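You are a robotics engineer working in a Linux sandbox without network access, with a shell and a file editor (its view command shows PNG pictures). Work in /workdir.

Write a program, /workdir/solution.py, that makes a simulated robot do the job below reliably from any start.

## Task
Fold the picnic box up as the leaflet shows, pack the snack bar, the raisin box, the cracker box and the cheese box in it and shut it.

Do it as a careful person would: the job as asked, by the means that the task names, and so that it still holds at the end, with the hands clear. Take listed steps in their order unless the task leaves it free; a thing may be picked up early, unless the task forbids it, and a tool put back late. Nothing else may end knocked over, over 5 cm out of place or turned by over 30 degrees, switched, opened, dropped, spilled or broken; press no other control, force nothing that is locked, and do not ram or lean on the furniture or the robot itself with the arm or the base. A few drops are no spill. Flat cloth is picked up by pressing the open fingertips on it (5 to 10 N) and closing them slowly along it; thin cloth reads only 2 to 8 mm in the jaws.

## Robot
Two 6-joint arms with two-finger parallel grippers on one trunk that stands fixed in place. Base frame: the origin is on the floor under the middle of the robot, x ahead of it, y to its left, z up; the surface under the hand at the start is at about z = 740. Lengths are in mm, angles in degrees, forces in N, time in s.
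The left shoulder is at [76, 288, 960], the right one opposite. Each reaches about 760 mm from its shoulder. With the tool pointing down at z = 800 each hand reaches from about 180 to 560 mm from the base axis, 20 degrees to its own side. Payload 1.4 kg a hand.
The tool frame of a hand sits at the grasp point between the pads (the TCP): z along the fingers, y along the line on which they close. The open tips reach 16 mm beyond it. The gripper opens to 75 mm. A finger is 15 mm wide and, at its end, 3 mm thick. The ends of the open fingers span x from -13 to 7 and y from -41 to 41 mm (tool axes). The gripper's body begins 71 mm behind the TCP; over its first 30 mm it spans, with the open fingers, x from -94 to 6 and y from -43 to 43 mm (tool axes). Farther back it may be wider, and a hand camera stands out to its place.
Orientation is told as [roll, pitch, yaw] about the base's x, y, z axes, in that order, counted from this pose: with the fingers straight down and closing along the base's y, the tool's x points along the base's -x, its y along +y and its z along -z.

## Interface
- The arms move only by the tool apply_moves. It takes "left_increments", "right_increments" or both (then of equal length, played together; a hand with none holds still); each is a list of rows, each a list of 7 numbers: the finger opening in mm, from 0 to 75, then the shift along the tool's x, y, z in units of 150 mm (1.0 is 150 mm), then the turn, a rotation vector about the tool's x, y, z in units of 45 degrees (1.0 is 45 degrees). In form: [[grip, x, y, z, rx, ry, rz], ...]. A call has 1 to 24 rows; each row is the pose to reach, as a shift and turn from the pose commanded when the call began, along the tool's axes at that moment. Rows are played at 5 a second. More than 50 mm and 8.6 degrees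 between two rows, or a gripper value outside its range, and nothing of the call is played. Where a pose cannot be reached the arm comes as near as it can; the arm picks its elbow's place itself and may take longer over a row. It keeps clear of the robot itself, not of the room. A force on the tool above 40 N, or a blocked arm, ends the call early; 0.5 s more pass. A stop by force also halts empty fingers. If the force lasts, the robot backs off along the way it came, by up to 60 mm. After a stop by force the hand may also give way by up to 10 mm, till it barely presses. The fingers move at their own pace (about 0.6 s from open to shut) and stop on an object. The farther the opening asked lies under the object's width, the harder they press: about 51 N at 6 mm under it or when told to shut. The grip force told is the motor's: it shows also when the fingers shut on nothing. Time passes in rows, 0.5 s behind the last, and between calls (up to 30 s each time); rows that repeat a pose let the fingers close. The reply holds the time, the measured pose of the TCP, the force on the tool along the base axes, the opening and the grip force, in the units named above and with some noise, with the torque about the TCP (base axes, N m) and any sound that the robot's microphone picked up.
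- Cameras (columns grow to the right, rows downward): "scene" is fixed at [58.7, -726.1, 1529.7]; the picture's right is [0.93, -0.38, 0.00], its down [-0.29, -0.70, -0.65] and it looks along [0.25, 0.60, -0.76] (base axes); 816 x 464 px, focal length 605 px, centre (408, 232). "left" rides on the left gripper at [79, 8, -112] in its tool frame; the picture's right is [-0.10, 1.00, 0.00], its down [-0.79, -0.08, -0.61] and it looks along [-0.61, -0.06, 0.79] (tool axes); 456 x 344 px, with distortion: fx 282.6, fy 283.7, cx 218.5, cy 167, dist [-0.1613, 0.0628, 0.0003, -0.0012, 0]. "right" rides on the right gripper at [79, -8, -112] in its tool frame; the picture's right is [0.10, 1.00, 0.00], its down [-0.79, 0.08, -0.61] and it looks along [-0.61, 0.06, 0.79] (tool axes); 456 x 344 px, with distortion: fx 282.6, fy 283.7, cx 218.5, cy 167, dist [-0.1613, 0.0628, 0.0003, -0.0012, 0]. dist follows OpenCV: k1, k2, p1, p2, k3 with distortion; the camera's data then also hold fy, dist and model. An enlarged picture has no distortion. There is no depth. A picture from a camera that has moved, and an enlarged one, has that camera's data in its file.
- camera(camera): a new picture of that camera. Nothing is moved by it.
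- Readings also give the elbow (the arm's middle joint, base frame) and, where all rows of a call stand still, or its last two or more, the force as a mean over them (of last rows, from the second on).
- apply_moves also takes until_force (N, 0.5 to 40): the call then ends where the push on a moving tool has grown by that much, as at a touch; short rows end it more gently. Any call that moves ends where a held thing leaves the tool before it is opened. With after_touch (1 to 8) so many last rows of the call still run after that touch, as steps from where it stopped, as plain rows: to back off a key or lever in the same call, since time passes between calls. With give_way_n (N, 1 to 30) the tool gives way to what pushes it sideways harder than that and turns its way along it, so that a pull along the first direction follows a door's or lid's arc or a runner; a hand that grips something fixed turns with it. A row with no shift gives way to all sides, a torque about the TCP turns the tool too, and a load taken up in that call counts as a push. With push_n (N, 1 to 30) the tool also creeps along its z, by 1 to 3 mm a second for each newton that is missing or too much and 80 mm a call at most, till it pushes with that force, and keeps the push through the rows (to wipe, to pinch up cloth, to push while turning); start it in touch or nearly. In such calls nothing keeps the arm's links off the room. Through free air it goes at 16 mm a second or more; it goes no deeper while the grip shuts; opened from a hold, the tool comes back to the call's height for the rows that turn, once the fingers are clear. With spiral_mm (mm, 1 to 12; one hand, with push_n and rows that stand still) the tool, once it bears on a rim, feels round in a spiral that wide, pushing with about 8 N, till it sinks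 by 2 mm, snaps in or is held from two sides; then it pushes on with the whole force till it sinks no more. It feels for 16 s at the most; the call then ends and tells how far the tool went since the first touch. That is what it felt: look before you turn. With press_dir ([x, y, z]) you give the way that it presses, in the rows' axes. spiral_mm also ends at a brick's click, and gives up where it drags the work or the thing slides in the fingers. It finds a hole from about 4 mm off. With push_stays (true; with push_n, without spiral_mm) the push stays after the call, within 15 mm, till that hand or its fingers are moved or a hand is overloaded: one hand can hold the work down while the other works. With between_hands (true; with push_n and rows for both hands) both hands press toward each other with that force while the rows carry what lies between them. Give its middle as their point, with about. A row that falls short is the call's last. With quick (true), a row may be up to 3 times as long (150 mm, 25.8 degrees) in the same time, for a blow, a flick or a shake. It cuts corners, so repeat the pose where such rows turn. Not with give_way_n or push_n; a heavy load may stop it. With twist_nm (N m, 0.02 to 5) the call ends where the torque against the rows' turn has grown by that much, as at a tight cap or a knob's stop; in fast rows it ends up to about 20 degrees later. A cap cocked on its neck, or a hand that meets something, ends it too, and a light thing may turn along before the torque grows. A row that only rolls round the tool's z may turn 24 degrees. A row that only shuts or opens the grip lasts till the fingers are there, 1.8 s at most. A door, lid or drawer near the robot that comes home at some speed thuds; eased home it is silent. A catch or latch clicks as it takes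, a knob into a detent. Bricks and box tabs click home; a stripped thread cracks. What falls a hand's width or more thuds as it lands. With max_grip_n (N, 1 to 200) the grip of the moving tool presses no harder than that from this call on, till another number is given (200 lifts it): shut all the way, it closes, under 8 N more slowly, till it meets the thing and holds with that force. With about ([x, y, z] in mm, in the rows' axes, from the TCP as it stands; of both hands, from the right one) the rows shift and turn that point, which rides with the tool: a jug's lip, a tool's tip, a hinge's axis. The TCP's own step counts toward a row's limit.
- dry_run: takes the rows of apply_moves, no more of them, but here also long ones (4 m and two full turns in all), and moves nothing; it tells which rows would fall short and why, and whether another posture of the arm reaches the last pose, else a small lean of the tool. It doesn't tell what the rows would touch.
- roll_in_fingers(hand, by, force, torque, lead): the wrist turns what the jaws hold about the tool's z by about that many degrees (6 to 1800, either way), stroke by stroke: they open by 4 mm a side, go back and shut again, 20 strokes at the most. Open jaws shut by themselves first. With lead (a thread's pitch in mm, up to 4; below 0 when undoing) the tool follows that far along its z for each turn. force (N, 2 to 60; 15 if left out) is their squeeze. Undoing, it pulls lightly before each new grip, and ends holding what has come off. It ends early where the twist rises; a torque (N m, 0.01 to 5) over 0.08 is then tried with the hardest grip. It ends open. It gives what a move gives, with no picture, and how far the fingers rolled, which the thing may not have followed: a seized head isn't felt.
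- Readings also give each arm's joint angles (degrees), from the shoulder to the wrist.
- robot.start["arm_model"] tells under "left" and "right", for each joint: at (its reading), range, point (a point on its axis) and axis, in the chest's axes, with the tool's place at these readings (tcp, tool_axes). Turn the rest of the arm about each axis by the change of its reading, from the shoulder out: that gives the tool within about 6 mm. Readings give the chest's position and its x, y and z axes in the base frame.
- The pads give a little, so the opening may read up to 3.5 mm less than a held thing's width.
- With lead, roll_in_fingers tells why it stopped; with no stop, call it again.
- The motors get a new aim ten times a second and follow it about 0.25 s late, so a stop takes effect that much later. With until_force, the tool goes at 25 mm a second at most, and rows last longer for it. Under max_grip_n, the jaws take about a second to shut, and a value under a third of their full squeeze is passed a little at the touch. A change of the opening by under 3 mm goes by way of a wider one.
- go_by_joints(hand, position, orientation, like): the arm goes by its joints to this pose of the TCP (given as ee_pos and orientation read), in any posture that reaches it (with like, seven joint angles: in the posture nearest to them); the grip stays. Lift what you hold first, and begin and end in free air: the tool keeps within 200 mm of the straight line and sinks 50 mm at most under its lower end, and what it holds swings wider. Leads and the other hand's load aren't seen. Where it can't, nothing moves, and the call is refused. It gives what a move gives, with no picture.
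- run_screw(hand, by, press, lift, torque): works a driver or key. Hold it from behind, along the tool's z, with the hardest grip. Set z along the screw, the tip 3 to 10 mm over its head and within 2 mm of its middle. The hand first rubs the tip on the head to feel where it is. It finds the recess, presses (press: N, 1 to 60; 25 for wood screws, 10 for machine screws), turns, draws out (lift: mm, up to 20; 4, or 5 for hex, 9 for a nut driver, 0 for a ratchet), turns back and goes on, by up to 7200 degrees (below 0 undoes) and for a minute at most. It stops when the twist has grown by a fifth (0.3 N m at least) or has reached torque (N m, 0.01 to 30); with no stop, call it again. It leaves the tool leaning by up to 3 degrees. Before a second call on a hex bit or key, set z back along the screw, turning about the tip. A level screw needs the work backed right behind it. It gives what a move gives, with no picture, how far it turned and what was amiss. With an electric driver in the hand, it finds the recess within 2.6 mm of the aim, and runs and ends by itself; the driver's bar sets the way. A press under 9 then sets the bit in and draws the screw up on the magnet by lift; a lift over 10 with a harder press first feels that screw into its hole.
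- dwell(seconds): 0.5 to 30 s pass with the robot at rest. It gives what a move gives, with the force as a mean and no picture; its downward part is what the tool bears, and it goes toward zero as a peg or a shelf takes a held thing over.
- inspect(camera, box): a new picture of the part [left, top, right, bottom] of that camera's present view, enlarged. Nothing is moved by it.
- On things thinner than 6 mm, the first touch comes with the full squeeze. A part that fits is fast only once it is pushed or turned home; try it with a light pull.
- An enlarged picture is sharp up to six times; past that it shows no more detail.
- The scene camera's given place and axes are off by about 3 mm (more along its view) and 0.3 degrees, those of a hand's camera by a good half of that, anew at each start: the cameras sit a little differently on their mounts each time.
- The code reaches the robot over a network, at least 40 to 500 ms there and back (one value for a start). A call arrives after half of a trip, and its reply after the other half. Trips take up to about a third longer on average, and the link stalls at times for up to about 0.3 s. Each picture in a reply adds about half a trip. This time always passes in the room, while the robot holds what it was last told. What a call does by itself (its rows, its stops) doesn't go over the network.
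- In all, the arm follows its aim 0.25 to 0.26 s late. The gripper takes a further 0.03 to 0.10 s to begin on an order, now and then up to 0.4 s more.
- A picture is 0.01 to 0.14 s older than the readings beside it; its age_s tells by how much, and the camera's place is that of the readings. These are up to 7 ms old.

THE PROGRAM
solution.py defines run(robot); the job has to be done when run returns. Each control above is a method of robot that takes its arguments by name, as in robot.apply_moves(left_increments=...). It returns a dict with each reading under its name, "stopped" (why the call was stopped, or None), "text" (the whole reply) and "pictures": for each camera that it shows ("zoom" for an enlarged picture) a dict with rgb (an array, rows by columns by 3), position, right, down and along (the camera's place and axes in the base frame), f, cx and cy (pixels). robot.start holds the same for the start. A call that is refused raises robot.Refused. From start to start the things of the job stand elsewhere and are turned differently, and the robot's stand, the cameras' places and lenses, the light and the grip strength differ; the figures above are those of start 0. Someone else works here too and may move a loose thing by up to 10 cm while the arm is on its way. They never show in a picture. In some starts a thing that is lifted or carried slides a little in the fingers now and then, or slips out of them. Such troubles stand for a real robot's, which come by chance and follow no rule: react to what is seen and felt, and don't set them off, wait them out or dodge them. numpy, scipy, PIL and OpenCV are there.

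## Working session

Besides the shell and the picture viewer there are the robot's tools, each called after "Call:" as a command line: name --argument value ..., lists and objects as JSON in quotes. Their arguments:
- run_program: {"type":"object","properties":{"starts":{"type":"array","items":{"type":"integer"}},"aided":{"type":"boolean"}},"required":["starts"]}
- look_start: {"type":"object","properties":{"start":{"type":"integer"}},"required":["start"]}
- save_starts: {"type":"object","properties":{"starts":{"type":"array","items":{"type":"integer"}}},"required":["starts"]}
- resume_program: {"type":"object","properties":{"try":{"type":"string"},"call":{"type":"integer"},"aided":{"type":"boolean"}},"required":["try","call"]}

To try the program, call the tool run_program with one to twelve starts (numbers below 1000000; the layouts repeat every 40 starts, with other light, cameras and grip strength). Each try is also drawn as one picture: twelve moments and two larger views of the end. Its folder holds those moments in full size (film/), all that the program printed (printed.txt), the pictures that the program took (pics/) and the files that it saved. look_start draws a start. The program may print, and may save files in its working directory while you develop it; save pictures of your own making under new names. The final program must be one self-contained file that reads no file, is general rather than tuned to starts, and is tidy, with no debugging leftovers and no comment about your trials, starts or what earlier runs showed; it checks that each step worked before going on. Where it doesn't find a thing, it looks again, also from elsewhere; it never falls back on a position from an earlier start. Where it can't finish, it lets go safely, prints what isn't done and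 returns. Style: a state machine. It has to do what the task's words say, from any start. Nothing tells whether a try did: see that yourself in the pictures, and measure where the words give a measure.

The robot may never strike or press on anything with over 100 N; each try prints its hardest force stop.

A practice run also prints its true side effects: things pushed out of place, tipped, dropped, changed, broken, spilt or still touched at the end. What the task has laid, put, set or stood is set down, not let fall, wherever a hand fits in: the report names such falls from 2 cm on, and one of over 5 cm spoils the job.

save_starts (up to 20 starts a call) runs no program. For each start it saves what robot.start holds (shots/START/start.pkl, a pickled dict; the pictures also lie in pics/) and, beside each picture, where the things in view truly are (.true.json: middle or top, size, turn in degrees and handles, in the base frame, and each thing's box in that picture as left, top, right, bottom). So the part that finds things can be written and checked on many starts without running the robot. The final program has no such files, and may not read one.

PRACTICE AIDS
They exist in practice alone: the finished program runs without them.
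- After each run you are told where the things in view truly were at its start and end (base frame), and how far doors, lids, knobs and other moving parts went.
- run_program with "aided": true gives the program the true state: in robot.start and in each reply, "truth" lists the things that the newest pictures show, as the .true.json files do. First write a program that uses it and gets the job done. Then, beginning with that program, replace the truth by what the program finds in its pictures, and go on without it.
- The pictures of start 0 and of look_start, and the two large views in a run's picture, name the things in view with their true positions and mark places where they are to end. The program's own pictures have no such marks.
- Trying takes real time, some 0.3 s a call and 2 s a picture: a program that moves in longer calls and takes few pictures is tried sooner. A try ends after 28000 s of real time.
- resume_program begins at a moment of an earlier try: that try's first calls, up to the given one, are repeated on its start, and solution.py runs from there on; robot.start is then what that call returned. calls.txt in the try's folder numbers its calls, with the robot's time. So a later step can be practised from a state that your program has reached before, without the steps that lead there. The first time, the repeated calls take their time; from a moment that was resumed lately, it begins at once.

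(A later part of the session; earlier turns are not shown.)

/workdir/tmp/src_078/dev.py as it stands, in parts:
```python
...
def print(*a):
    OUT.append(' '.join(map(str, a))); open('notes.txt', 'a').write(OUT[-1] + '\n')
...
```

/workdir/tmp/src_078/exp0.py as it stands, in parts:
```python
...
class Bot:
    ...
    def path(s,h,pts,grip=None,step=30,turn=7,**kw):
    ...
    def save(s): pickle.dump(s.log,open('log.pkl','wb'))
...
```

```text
truly, at the start (base frame, mm): picnic box middle [326.0, 108.0, 741.0], turned -92.0 degrees; snack bar middle [514.0, 352.0, 750.0], turned 173.0 degrees; picnic box inside top [330.0, 107.0, 743.0], turned -92.0 degrees; raisin box middle [408.0, 457.0, 768.0], turned -98.0 degrees; cracker box middle [267.0, -279.0, 768.0], turned -177.0 degrees; cheese box middle [535.0, -160.0, 765.0], turned -53.0 degrees; picnic box left outer wall middle [330.0, 247.0, 741.0], turned to 0.0 degrees (shut 90.0, open 0.0); picnic box left wall top middle [332.0, 282.0, 741.0], turned to 0.0 degrees (shut 90.0, open 0.0); picnic box left back ear middle [427.0, 239.0, 741.0], turned to 0.0 degrees (shut 90.0, open 0.0); picnic box left inner wall middle [333.0, 317.0, 741.0], turned to 0.0 degrees (shut 90.0, open 0.0); picnic box left front ear middle [234.0, 246.0, 741.0], turned to -0.0 degrees (shut 90.0, open 0.0); picnic box back wall middle [424.0, 104.0, 741.0], turned to -0.0 degrees (shut 90.0, open 0.0); picnic box left lid wing middle [526.0, 221.0, 741.0], turned to 0.0 degrees (shut 90.0, open 0.0); picnic box front wall middle [228.0, 111.0, 741.0], turned to 0.0 degrees (shut 90.0, open 0.0); picnic box lid middle [520.0, 101.0, 741.0], turned to -0.0 degrees (shut 90.0, open 0.0); picnic box right back ear middle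 [418.0, -30.0, 741.0], turned to 0.0 degrees (shut 90.0, open 0.0)
truly, at the end (base frame, mm): picnic box left wall top middle [409.0, 108.0, 804.0], turned to 92.5 degrees (shut 90.0, open 0.0); picnic box left front ear middle [369.0, 107.0, 774.0], turned to 89.5 degrees (shut 90.0, open 0.0); picnic box right front ear middle [376.0, -103.0, 774.0], turned to 89.5 degrees (shut 90.0, open 0.0); picnic box right wall top middle [416.0, -102.0, 804.0], turned to 92.2 degrees (shut 90.0, open 0.0); picnic box left outer wall middle [409.0, 111.0, 773.0], turned to 89.6 degrees (shut 90.0, open 0.0); picnic box right outer wall middle [416.0, -106.0, 773.0], turned to 89.6 degrees (shut 90.0, open 0.0); picnic box left inner wall middle [409.0, 104.0, 773.0], turned to 86.9 degrees (shut 90.0, open 0.0); picnic box left lid wing middle [409.0, 100.0, 779.0], turned to 90.6 degrees (shut 90.0, open 0.0); picnic box right inner wall middle [415.0, -98.0, 773.0], turned to 87.2 degrees (shut 90.0, open 0.0); picnic box right lid wing middle [415.0, -94.0, 779.0], turned to 90.6 degrees (shut 90.0, open 0.0)
truly, parts that move: picnic box left outer wall turns from 90 (shut) to 0 (open) degrees: 0 at the start, -1 to 90.4 on the way, 89.6 at the end; picnic box left wall top turns from 90 (shut) to 0 (open) degrees: 0 at the start, 0 to 98.1 on the way, 92.5 at the end; picnic box left back ear turns from 90 (shut) to 0 (open) degrees: 0 at the start, -42.3 to 152.1 on the way, 89.6 at the end; picnic box left inner wall turns from 90 (shut) to 0 (open) degrees: 0 at the start, -0.1 to 110.2 on the way, 86.9 at the end; picnic box left front ear turns from 90 (shut) to 0 (open) degrees: -0 at the start, -22.6 to 154.4 on the way, 89.5 at the end; picnic box back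 wall turns from 90 (shut) to 0 (open) degrees: -0 at the start, -0 to 151.5 on the way, 91.2 at the end; picnic box left lid wing turns from 90 (shut) to 0 (open) degrees: 0 at the start, 0 to 157.3 on the way, 90.6 at the end; picnic box front wall turns from 90 (shut) to 0 (open) degrees: 0 at the start, 0 to 126.5 on the way, 85.1 at the end
The box is folded, packed and shut.

start 5027: the program ran to its end; ended at 789 s after 382 calls; force stops 0; side effects: none; picture: runs/078_start5027/film.png
truly, at the start (base frame, mm): picnic box middle [424.0, -61.0, 741.0], turned -67.0 degrees; snack bar middle [317.0, 360.0, 750.0], turned -92.0 degrees; picnic box inside top [428.0, -59.0, 743.0], turned -67.0 degrees; raisin box middle [466.0, 232.0, 768.0], turned 65.0 degrees; cracker box middle [531.0, -395.0, 768.0], turned -134.0 degrees; cheese box middle [412.0, -416.0, 765.0], turned 27.0 degrees; picnic box left front ear middle [282.0, 25.0, 741.0], turned to -0.0 degrees (shut 90.0, open 0.0); picnic box right front ear middle [388.0, -223.0, 741.0], turned to -0.0 degrees (shut 90.0, open 0.0); picnic box front wall middle [334.0, -99.0, 741.0], turned to 0.0 degrees (shut 90.0, open 0.0); picnic box left outer wall middle [369.0, 68.0, 741.0], turned to 0.0 degrees (shut 90.0, open 0.0); picnic box left wall top middle [356.0, 100.0, 741.0], turned to 0.0 degrees (shut 90.0, open 0.0); picnic box left inner wall middle [342.0, 132.0, 741.0], turned to 0.0 degrees (shut 90.0, open 0.0); picnic box right outer wall middle [479.0, -190.0, 741.0], turned to 0.0 degrees (shut 90.0, open 0.0); picnic box right wall top middle [492.0, -222.0, 741.0], turned to 0.0 degrees (shut 90.0, open 0.0); picnic box right inner wall middle [506.0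, -253.0, 741.0], turned to 0.0 degrees (shut 90.0, open 0.0); picnic box left back ear middle [460.0, 101.0, 741.0], turned to 0.0 degrees (shut 90.0, open 0.0)
truly, at the end (base frame, mm): picnic box middle [399.0, -5.0, 741.0], turned -85.0 degrees; picnic box right front ear middle [369.0, -113.0, 774.0], turned to 89.5 degrees (shut 90.0, open 0.0); picnic box right wall top middle [408.0, -109.0, 804.0], turned to 93.0 degrees (shut 90.0, open 0.0); picnic box left wall top middle [390.0, 100.0, 804.0], turned to 92.4 degrees (shut 90.0, open 0.0); picnic box right outer wall middle [408.0, -113.0, 773.0], turned to 89.6 degrees (shut 90.0, open 0.0); picnic box left front ear middle [351.0, 97.0, 774.0], turned to 89.5 degrees (shut 90.0, open 0.0); picnic box left outer wall middle [390.0, 104.0, 773.0], turned to 89.6 degrees (shut 90.0, open 0.0); picnic box right inner wall middle [408.0, -106.0, 773.0], turned to 86.3 degrees (shut 90.0, open 0.0); picnic box right lid wing middle [407.0, -101.0, 779.0], turned to 89.6 degrees (shut 90.0, open 0.0); picnic box left lid wing middle [390.0, 92.0, 779.0], turned to 89.6 degrees (shut 90.0, open 0.0)
truly, parts that move: picnic box left front ear turns from 90 (shut) to 0 (open) degrees: -0 at the start, -0 to 152.8 on the way, 89.5 at the end; picnic box right front ear turns from 90 (shut) to 0 (open) degrees: -0 at the start, -22.7 to 157.8 on the way, 89.5 at the end; picnic box front wall turns from 90 (shut) to 0 (open) degrees: 0 at the start, 0 to 126.9 on the way, 85.2 at the end; picnic box left outer wall turns from 90 (shut) to 0 (open) degrees: 0 at the start, -0.2 to 90.4 on the way, 89.6 at the end; picnic box left wall top turns from 90 (shut) to 0 (open) degrees: 0 at the start, 0 to 98.2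 on the way, 92.4 at the end; picnic box left inner wall turns from 90 (shut) to 0 (open) degrees: 0 at the start, 0 to 106.7 on the way, 87 at the end; picnic box right outer wall turns from 90 (shut) to 0 (open) degrees: 0 at the start, -0.1 to 90.3 on the way, 89.6 at the end; picnic box right wall top turns from 90 (shut) to 0 (open) degrees: 0 at the start, 0 to 98.3 on the way, 93 at the end
The box is folded, packed and shut.

start 5028: the program ran to its end; ended at 1041 s after 471 calls; force stops 0; side effects: none; picture: runs/078_start5028/film.png
truly, at the start (base frame, mm): picnic box middle [284.0, 28.0, 741.0], turned -81.0 degrees; snack bar middle [340.0, 422.0, 750.0], turned 97.0 degrees; picnic box inside top [288.0, 29.0, 743.0], turned -81.0 degrees; raisin box middle [392.0, 254.0, 768.0], turned -118.0 degrees; cracker box middle [584.0, -253.0, 768.0], turned -51.0 degrees; cheese box middle [354.0, -268.0, 765.0], turned 30.0 degrees; picnic box right outer wall middle [307.0, -110.0, 741.0], turned to 0.0 degrees (shut 90.0, open 0.0); picnic box left back ear middle [358.0, 177.0, 741.0], turned to 0.0 degrees (shut 90.0, open 0.0); picnic box right wall top middle [312.0, -144.0, 741.0], turned to 0.0 degrees (shut 90.0, open 0.0); picnic box right inner wall middle [318.0, -178.0, 741.0], turned to 0.0 degrees (shut 90.0, open 0.0); picnic box right back ear middle [401.0, -89.0, 741.0], turned to 0.0 degrees (shut 90.0, open 0.0); picnic box left outer wall middle [262.0, 167.0, 741.0], turned to 0.0 degrees (shut 90.0, open 0.0); picnic box left wall top middle [256.0, 201.0, 741.0], turned to 0.0 degrees (shut 90.0, open 0.0); picnic box left lid wing middle [458.0, 179.0, 741.0], turned to 0.0 degrees (shut 90.0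, open 0.0); picnic box back wall middle [381.0, 44.0, 741.0], turned to -0.0 degrees (shut 90.0, open 0.0); picnic box left inner wall middle [251.0, 235.0, 741.0], turned to 0.0 degrees (shut 90.0, open 0.0)
truly, at the end (base frame, mm): picnic box middle [400.0, -2.0, 741.0], turned -85.0 degrees; picnic box left wall top middle [392.0, 103.0, 804.0], turned to 92.3 degrees (shut 90.0, open 0.0); picnic box right wall top middle [408.0, -107.0, 804.0], turned to 92.3 degrees (shut 90.0, open 0.0); picnic box left outer wall middle [391.0, 106.0, 773.0], turned to 89.6 degrees (shut 90.0, open 0.0); picnic box right outer wall middle [409.0, -110.0, 773.0], turned to 89.6 degrees (shut 90.0, open 0.0); picnic box left lid wing middle [392.0, 94.0, 779.0], turned to 90.5 degrees (shut 90.0, open 0.0); picnic box right inner wall middle [408.0, -103.0, 773.0], turned to 87.1 degrees (shut 90.0, open 0.0); picnic box right lid wing middle [407.0, -99.0, 779.0], turned to 90.2 degrees (shut 90.0, open 0.0)
truly, parts that move: picnic box right outer wall turns from 90 (shut) to 0 (open) degrees: 0 at the start, -0.1 to 90.4 on the way, 89.6 at the end; picnic box left back ear turns from 90 (shut) to 0 (open) degrees: 0 at the start, -38.6 to 149.1 on the way, 89.6 at the end; picnic box right wall top turns from 90 (shut) to 0 (open) degrees: 0 at the start, 0 to 98.3 on the way, 92.3 at the end; picnic box right inner wall turns from 90 (shut) to 0 (open) degrees: 0 at the start, -0.1 to 109.9 on the way, 87.1 at the end; picnic box right back ear turns from 90 (shut) to 0 (open) degrees: 0 at the start, -39.8 to 150.1 on the way, 89.6 at the end; picnic box left outer wall turns from 90 (shut) to 0 (open) degrees: 0 at the start, -0.1 to 90.4 on the way, 89.6 at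 the end; picnic box left wall top turns from 90 (shut) to 0 (open) degrees: 0 at the start, 0 to 98.2 on the way, 92.3 at the end; picnic box left lid wing turns from 90 (shut) to 0 (open) degrees: 0 at the start, 0 to 158.3 on the way, 90.5 at the end
Trying to pack the snacks: a move was cut short, out of reach.
Trying to pack the snacks: the cheese box is not where it was.
Trying to shut the lid: it does not stay shut.
The box is folded, packed and shut.

start 5029: the program ran to its end; ended at 771 s after 355 calls; force stops 0; side effects: none; picture: runs/078_start5029/film.png
truly, at the start (base frame, mm): picnic box middle [275.0, 53.0, 741.0], turned -104.0 degrees; snack bar middle [372.0, 478.0, 750.0], turned 60.0 degrees; picnic box inside top [279.0, 52.0, 743.0], turned -104.0 degrees; raisin box middle [311.0, 329.0, 768.0], turned -156.0 degrees; cracker box middle [511.0, -209.0, 768.0], turned -56.0 degrees; cheese box middle [288.0, -255.0, 765.0], turned 24.0 degrees; picnic box right outer wall middle [241.0, -82.0, 741.0], turned to 0.0 degrees (shut 90.0, open 0.0); picnic box right wall top middle [232.0, -116.0, 741.0], turned to 0.0 degrees (shut 90.0, open 0.0); picnic box right back ear middle [336.0, -101.0, 741.0], turned to 0.0 degrees (shut 90.0, open 0.0); picnic box back wall middle [370.0, 29.0, 741.0], turned to -0.0 degrees (shut 90.0, open 0.0); picnic box right front ear middle [148.0, -54.0, 741.0], turned to -0.0 degrees (shut 90.0, open 0.0); picnic box right inner wall middle [224.0, -150.0, 741.0], turned to 0.0 degrees (shut 90.0, open 0.0); picnic box front wall middle [180.0, 77.0, 741.0], turned to 0.0 degrees (shut 90.0, open 0.0); picnic box left inner wall middle [327.0, 256.0, 741.0], turned to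 0.0 degrees (shut 90.0, open 0.0); picnic box left wall top middle [318.0, 223.0, 741.0], turned to 0.0 degrees (shut 90.0, open 0.0); picnic box left outer wall middle [310.0, 189.0, 741.0], turned to 0.0 degrees (shut 90.0, open 0.0)
truly, at the end (base frame, mm): picnic box left front ear middle [362.0, 112.0, 774.0], turned to 89.5 degrees (shut 90.0, open 0.0); picnic box left wall top middle [401.0, 110.0, 804.0], turned to 93.3 degrees (shut 90.0, open 0.0); picnic box left outer wall middle [401.0, 114.0, 773.0], turned to 89.6 degrees (shut 90.0, open 0.0); picnic box right wall top middle [392.0, -100.0, 804.0], turned to 92.7 degrees (shut 90.0, open 0.0); picnic box left lid wing middle [400.0, 102.0, 779.0], turned to 90.2 degrees (shut 90.0, open 0.0); picnic box right front ear middle [353.0, -98.0, 774.0], turned to 89.5 degrees (shut 90.0, open 0.0); picnic box right outer wall middle [392.0, -103.0, 773.0], turned to 89.6 degrees (shut 90.0, open 0.0); picnic box right inner wall middle [392.0, -96.0, 773.0], turned to 86.7 degrees (shut 90.0, open 0.0); picnic box right lid wing middle [392.0, -92.0, 779.0], turned to 90.5 degrees (shut 90.0, open 0.0)
truly, parts that move: picnic box right outer wall turns from 90 (shut) to 0 (open) degrees: 0 at the start, -0.1 to 90.4 on the way, 89.6 at the end; picnic box right wall top turns from 90 (shut) to 0 (open) degrees: 0 at the start, 0 to 98.2 on the way, 92.7 at the end; picnic box right back ear turns from 90 (shut) to 0 (open) degrees: 0 at the start, -38.5 to 146.4 on the way, 89.6 at the end; picnic box back wall turns from 90 (shut) to 0 (open) degrees: -0 at the start, -0 to 150.9 on the way, 91.2 at the end; picnic box right front ear turns from 90 (shut) to 0 (open) degrees: -0 at the start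, -0 to 152.5 on the way, 89.5 at the end; picnic box right inner wall turns from 90 (shut) to 0 (open) degrees: 0 at the start, 0 to 109.1 on the way, 86.7 at the end; picnic box front wall turns from 90 (shut) to 0 (open) degrees: 0 at the start, 0 to 127.1 on the way, 85.2 at the end; picnic box left inner wall turns from 90 (shut) to 0 (open) degrees: 0 at the start, -0.2 to 108.6 on the way, 86.1 at the end
The box is folded, packed and shut.

start 5030: the program ran to its end; ended at 836 s after 378 calls; force stops 0; side effects: none; picture: runs/078_start5030/film.png
truly, at the start (base frame, mm): picnic box middle [419.0, 38.0, 741.0], turned -78.0 degrees; snack bar middle [365.0, 425.0, 750.0], turned -62.0 degrees; picnic box inside top [423.0, 39.0, 743.0], turned -78.0 degrees; raisin box middle [563.0, 380.0, 768.0], turned -36.0 degrees; cracker box middle [310.0, -245.0, 768.0], turned -152.0 degrees; cheese box middle [563.0, -293.0, 765.0], turned -154.0 degrees; picnic box left inner wall middle [376.0, 243.0, 741.0], turned to 0.0 degrees (shut 90.0, open 0.0); picnic box left wall top middle [383.0, 209.0, 741.0], turned to 0.0 degrees (shut 90.0, open 0.0); picnic box left front ear middle [297.0, 151.0, 741.0], turned to -0.0 degrees (shut 90.0, open 0.0); picnic box left outer wall middle [390.0, 175.0, 741.0], turned to 0.0 degrees (shut 90.0, open 0.0); picnic box front wall middle [323.0, 18.0, 741.0], turned to 0.0 degrees (shut 90.0, open 0.0); picnic box right front ear middle [351.0, -113.0, 741.0], turned to -0.0 degrees (shut 90.0, open 0.0); picnic box left back ear middle [486.0, 190.0, 741.0], turned to 0.0 degrees (shut 90.0, open 0.0); picnic box right outer wall middle [447.0, -99.0, 741.0], turned to 0.0 degrees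 (shut 90.0, open 0.0); picnic box right wall top middle [454.0, -133.0, 741.0], turned to 0.0 degrees (shut 90.0, open 0.0); picnic box right inner wall middle [461.0, -167.0, 741.0], turned to 0.0 degrees (shut 90.0, open 0.0)
truly, at the end (base frame, mm): picnic box left wall top middle [416.0, 116.0, 805.0], turned to 88.6 degrees (shut 90.0, open 0.0); picnic box left front ear middle [377.0, 113.0, 774.0], turned to 89.5 degrees (shut 90.0, open 0.0); picnic box left outer wall middle [416.0, 119.0, 773.0], turned to 89.6 degrees (shut 90.0, open 0.0); picnic box left lid wing middle [416.0, 108.0, 779.0], turned to 90.6 degrees (shut 90.0, open 0.0); picnic box right front ear middle [392.0, -96.0, 774.0], turned to 89.5 degrees (shut 90.0, open 0.0); picnic box right wall top middle [431.0, -94.0, 804.0], turned to 92.2 degrees (shut 90.0, open 0.0); picnic box right outer wall middle [431.0, -97.0, 773.0], turned to 89.6 degrees (shut 90.0, open 0.0); picnic box right inner wall middle [430.0, -90.0, 773.0], turned to 87.1 degrees (shut 90.0, open 0.0); picnic box right lid wing middle [430.0, -85.0, 779.0], turned to 91.2 degrees (shut 90.0, open 0.0)
truly, parts that move: picnic box left inner wall turns from 90 (shut) to 0 (open) degrees: 0 at the start, 0 to 112.6 on the way, 90.7 at the end; picnic box left wall top turns from 90 (shut) to 0 (open) degrees: 0 at the start, 0 to 98.2 on the way, 88.6 at the end; picnic box left front ear turns from 90 (shut) to 0 (open) degrees: -0 at the start, -0 to 153.3 on the way, 89.5 at the end; picnic box left outer wall turns from 90 (shut) to 0 (open) degrees: 0 at the start, -0.2 to 90.1 on the way, 89.6 at the end; picnic box front wall turns from 90 (shut) to 0 (open) degrees: 0 at the start, 0 to 126.3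 on the way, 85.3 at the end; picnic box right front ear turns from 90 (shut) to 0 (open) degrees: -0 at the start, -22.6 to 155.5 on the way, 89.5 at the end; picnic box left back ear turns from 90 (shut) to 0 (open) degrees: 0 at the start, -39.1 to 149.5 on the way, 89.6 at the end; picnic box right outer wall turns from 90 (shut) to 0 (open) degrees: 0 at the start, -0.1 to 90.4 on the way, 89.6 at the end
The box is folded, packed and shut.

start 5031: the program ran to its end; ended at 799 s after 376 calls; force stops 0; side effects: none; picture: runs/078_start5031/film.png
truly, at the start (base frame, mm): picnic box middle [312.0, 33.0, 741.0], turned -88.0 degrees; snack bar middle [491.0, 394.0, 750.0], turned -162.0 degrees; picnic box inside top [316.0, 33.0, 743.0], turned -88.0 degrees; raisin box middle [462.0, 240.0, 768.0], turned -52.0 degrees; cracker box middle [328.0, -249.0, 768.0], turned 50.0 degrees; cheese box middle [565.0, -181.0, 765.0], turned -69.0 degrees; picnic box right front ear middle [221.0, -106.0, 741.0], turned to -0.0 degrees (shut 90.0, open 0.0); picnic box right outer wall middle [318.0, -107.0, 741.0], turned to 0.0 degrees (shut 90.0, open 0.0); picnic box right wall top middle [319.0, -142.0, 741.0], turned to 0.0 degrees (shut 90.0, open 0.0); picnic box right inner wall middle [321.0, -176.0, 741.0], turned to 0.0 degrees (shut 90.0, open 0.0); picnic box front wall middle [215.0, 29.0, 741.0], turned to 0.0 degrees (shut 90.0, open 0.0); picnic box right back ear middle [415.0, -98.0, 741.0], turned to 0.0 degrees (shut 90.0, open 0.0); picnic box back wall middle [411.0, 37.0, 741.0], turned to -0.0 degrees (shut 90.0, open 0.0); picnic box left inner wall middle [304.0, 242.0, 741.0], turned to 0.0 degrees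 (shut 90.0, open 0.0); picnic box right lid wing middle [513.0, -80.0, 741.0], turned to 0.0 degrees (shut 90.0, open 0.0); picnic box left front ear middle [210.0, 164.0, 741.0], turned to -0.0 degrees (shut 90.0, open 0.0)
truly, at the end (base frame, mm): picnic box middle [400.0, 1.0, 741.0], turned -85.0 degrees; picnic box right wall top middle [409.0, -104.0, 804.0], turned to 92.9 degrees (shut 90.0, open 0.0); picnic box left wall top middle [391.0, 106.0, 805.0], turned to 89.6 degrees (shut 90.0, open 0.0); picnic box right outer wall middle [409.0, -107.0, 773.0], turned to 89.6 degrees (shut 90.0, open 0.0); picnic box left outer wall middle [391.0, 109.0, 773.0], turned to 89.6 degrees (shut 90.0, open 0.0); picnic box right inner wall middle [409.0, -100.0, 773.0], turned to 86.5 degrees (shut 90.0, open 0.0); picnic box left inner wall middle [391.0, 102.0, 774.0], turned to 89.8 degrees (shut 90.0, open 0.0); picnic box right lid wing middle [408.0, -95.0, 779.0], turned to 91.0 degrees (shut 90.0, open 0.0); picnic box left lid wing middle [391.0, 98.0, 779.0], turned to 89.2 degrees (shut 90.0, open 0.0)
truly, parts that move: picnic box right front ear turns from 90 (shut) to 0 (open) degrees: -0 at the start, -22.8 to 156.6 on the way, 89.6 at the end; picnic box right outer wall turns from 90 (shut) to 0 (open) degrees: 0 at the start, -0.1 to 90.4 on the way, 89.6 at the end; picnic box right wall top turns from 90 (shut) to 0 (open) degrees: 0 at the start, 0 to 98 on the way, 92.9 at the end; picnic box right inner wall turns from 90 (shut) to 0 (open) degrees: 0 at the start, -0.1 to 108.9 on the way, 86.5 at the end; picnic box front wall turns from 90 (shut) to 0 (open) degrees: 0 at the start, 0 to 126.9 on the way, 86.8 at the end; picnic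 box right back ear turns from 90 (shut) to 0 (open) degrees: 0 at the start, -42.3 to 149.6 on the way, 89.6 at the end; picnic box back wall turns from 90 (shut) to 0 (open) degrees: -0 at the start, -0 to 151.5 on the way, 91.2 at the end; picnic box left inner wall turns from 90 (shut) to 0 (open) degrees: 0 at the start, 0 to 104.6 on the way, 89.8 at the end
The box is folded, packed and shut.
```

```bash
cd /workdir && cmp solution.py tmp/final_078.py && echo same && ls runs/078_start5020/film && python3 - <<'E'
import glob,os
from PIL import Image
print(Image.open(sorted(glob.glob('/workdir/runs/078_start5020/film/*.png'))[-1]).size)
for d in sorted(glob.glob('/workdir/runs/078_start*')):
    fs=sorted(glob.glob(d+'/pics/*.png'),key=lambda f:int(os.path.basename(f).split('_')[0]))
    print(d[-4:],[os.path.basename(f)[:-4] for f in fs[-14:]])
E
```

```text
same
00_0s.png
01_25s.png
02_53s.png
03_90s.png
04_132s.png
05_196s.png
06_246s.png
07_345s.png
08_485s.png
09_632s.png
10_706s.png
11_824s.png
(640, 400)
5020 ['349_right', '353_left', '360_left', '361_right', '374_left', '375_right', '389_left', '390_right', '403_left', '404_right', '412_left', '413_right', '432_left', '433_right']
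5021 ['365_right', '369_left', '375_left', '376_right', '390_left', '391_right', '405_left', '406_right', '419_left', '420_right', '428_left', '429_right', '448_left', '449_right']
5022 ['334_right', '339_left', '346_left', '347_right', '361_left', '362_right', '376_left', '377_right', '389_left', '390_right', '399_left', '400_right', '419_left', '420_right']
5023 ['325_right', '329_left', '337_left', '338_right', '351_left', '352_right', '366_left', '367_right', '380_left', '381_right', '389_left', '390_right', '409_left', '410_right']
5024 ['322_right', '326_left', '332_left', '333_right', '347_left', '348_right', '362_left', '363_right', '375_left', '376_right', '385_left', '386_right', '405_left', '406_right']
5025 ['366_right', '370_left', '376_left', '377_right', '391_left', '392_right', '406_left', '407_right', '420_left', '421_right', '429_left', '430_right', '449_left', '450_right']
5026 ['325_right', '329_left', '336_left', '337_right', '350_left', '351_right', '365_left', '366_right', '379_left', '380_right', '388_left', '389_right', '408_left', '409_right']
5027 ['345_right', '349_left', '357_left', '358_right', '372_left', '373_right', '386_left', '387_right', '400_left', '401_right', '410_left', '411_right', '431_left', '432_right']
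5028 ['442_left', '443_right', '462_left', '463_right', '469_scene', '471_left', '472_right', '480_right', '494_left', '495_right', '503_left', '504_right', '523_left', '524_right']
5029 ['321_right', '325_left', '332_left', '333_right', '346_left', '347_right', '361_left', '362_right', '375_left', '376_right', '384_left', '385_right', '404_left', '405_right']
5030 ['344_right', '349_left', '356_left', '357_right', '371_left', '372_right', '386_left', '387_right', '399_left', '400_right', '409_left', '410_right', '429_left', '430_right']
5031 ['342_right', '346_left', '354_left', '355_right', '369_left', '370_right', '383_left', '384_right', '397_left', '398_right', '407_left', '408_right', '427_left', '428_right']
```

```bash
cd /workdir; cmp solution.py tmp/final_078.py && echo same; ls runs | tail -15; ls runs/078_start5020 runs/078_start5020/film; cat tmp/mont.py
```

```text
same
077_start5017
077_start5018
077_start5019
078_start5020
078_start5021
078_start5022
078_start5023
078_start5024
078_start5025
078_start5026
078_start5027
078_start5028
078_start5029
078_start5030
078_start5031
runs/078_start5020:
calls.txt
film
film.png
pics
printed.txt
solution.py

runs/078_start5020/film:
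00_0s.png
01_25s.png
02_53s.png
03_90s.png
04_132s.png
05_196s.png
06_246s.png
07_345s.png
08_485s.png
09_632s.png
10_706s.png
11_824s.png
import sys,glob
from PIL import Image, ImageDraw
def mont(files,out,cols=4,w=456):
    ims=[Image.open(f).convert('RGB') for f in files]
    ims=[im.resize((w,int(im.height*w/im.width))) for im in ims]
    h=max(im.height for im in ims)
    rows=(len(ims)+cols-1)//cols
    M=Image.new('RGB',(cols*w,rows*h))
    for i,(im,f) in enumerate(zip(ims,files)):
        ImageDraw.Draw(im).text((4,4),f.split('/')[-1],fill=(255,0,255))
        M.paste(im,((i%cols)*w,(i//cols)*h))
    M.save(out)
if __name__=='__main__':
    mont(sys.argv[3:],sys.argv[1],int(sys.argv[2]))
```

```bash
cd /workdir; for s in $(seq 5020 5031); do echo $s $(ls runs/078_start$s/pics/*.png | tail -14 | xargs -n1 basename | tr '\n' ' '); done; python3 - <<'E'
from PIL import Image
print(Image.open('runs/078_start5020/film.png').size)
E
```

```text
5020 349_right.png 353_left.png 360_left.png 361_right.png 374_left.png 375_right.png 389_left.png 390_right.png 403_left.png 404_right.png 412_left.png 413_right.png 432_left.png 433_right.png
5021 365_right.png 369_left.png 375_left.png 376_right.png 390_left.png 391_right.png 405_left.png 406_right.png 419_left.png 420_right.png 428_left.png 429_right.png 448_left.png 449_right.png
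5022 334_right.png 339_left.png 346_left.png 347_right.png 361_left.png 362_right.png 376_left.png 377_right.png 389_left.png 390_right.png 399_left.png 400_right.png 419_left.png 420_right.png
5023 325_right.png 329_left.png 337_left.png 338_right.png 351_left.png 352_right.png 366_left.png 367_right.png 380_left.png 381_right.png 389_left.png 390_right.png 409_left.png 410_right.png
5024 322_right.png 326_left.png 332_left.png 333_right.png 347_left.png 348_right.png 362_left.png 363_right.png 375_left.png 376_right.png 385_left.png 386_right.png 405_left.png 406_right.png
5025 366_right.png 370_left.png 376_left.png 377_right.png 391_left.png 392_right.png 406_left.png 407_right.png 420_left.png 421_right.png 429_left.png 430_right.png 449_left.png 450_right.png
5026 325_right.png 329_left.png 336_left.png 337_right.png 350_left.png 351_right.png 365_left.png 366_right.png 379_left.png 380_right.png 388_left.png 389_right.png 408_left.png 409_right.png
5027 345_right.png 349_left.png 357_left.png 358_right.png 372_left.png 373_right.png 386_left.png 387_right.png 400_left.png 401_right.png 410_left.png 411_right.png 431_left.png 432_right.png
5028 442_left.png 443_right.png 462_left.png 463_right.png 469_scene.png 471_left.png 472_right.png 480_right.png 494_left.png 495_right.png 503_left.png 504_right.png 523_left.png 524_right.png
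5029 321_right.png 325_left.png 332_left.png 333_right.png 346_left.png 347_right.png 361_left.png 362_right.png 375_left.png 376_right.png 384_left.png 385_right.png 404_left.png 405_right.png
5030 344_right.png 349_left.png 356_left.png 357_right.png 371_left.png 372_right.png 386_left.png 387_right.png 399_left.png 400_right.png 409_left.png 410_right.png 429_left.png 430_right.png
5031 342_right.png 346_left.png 354_left.png 355_right.png 369_left.png 370_right.png 383_left.png 384_right.png 397_left.png 398_right.png 407_left.png 408_right.png 427_left.png 428_right.png
(1280, 1000)
```

```bash
cd /workdir; python3 - <<'E'
import glob,sys
sys.path.insert(0,'tmp')
from PIL import Image, ImageDraw
def mont(files,out,cols=4,w=456):
    ims=[Image.open(f).convert('RGB') for f in files]
    ims=[im.resize((w,int(im.height*w/im.width))) for im in ims]
    h=max(im.height for im in ims)
    rows=(len(ims)+cols-1)//cols
    M=Image.new('RGB',(cols*w,rows*h))
    for i,(im,f) in enumerate(zip(ims,files)):
        ImageDraw.Draw(im).text((4,4),f.split('/')[1][-4:]+' '+f.split('/')[-1],fill=(255,0,255))
        M.paste(im,((i%cols)*w,(i//cols)*h))
    M.save(out)
S=range(5020,5032)
mont([glob.glob(f'runs/078_start{s}/film/11_*.png')[0] for s in S],'tmp/m_end.png',3,640)
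P=dict(zip(S,[361,376,347,338,333,377,337,358,495,333,357,355]))
mont([f'runs/078_start{s}/pics/{P[s]}_right.png' for s in S],'tmp/m_pack_r.png',4,456)
mont([f'runs/078_start{s}/pics/{P[s]-1}_left.png' for s in S],'tmp/m_pack_l.png',4,456)
mont([sorted(glob.glob(f'runs/078_start{s}/pics/*_right.png'))[-1] for s in S],'tmp/m_last_r.png',4,456)
mont([sorted(glob.glob(f'runs/078_start{s}/pics/*_left.png'))[-1] for s in S],'tmp/m_last_l.png',4,456)
E
ls tmp/m_*
```

```text
tmp/m_end.png
tmp/m_last_l.png
tmp/m_last_r.png
tmp/m_pack_l.png
tmp/m_pack_r.png
```

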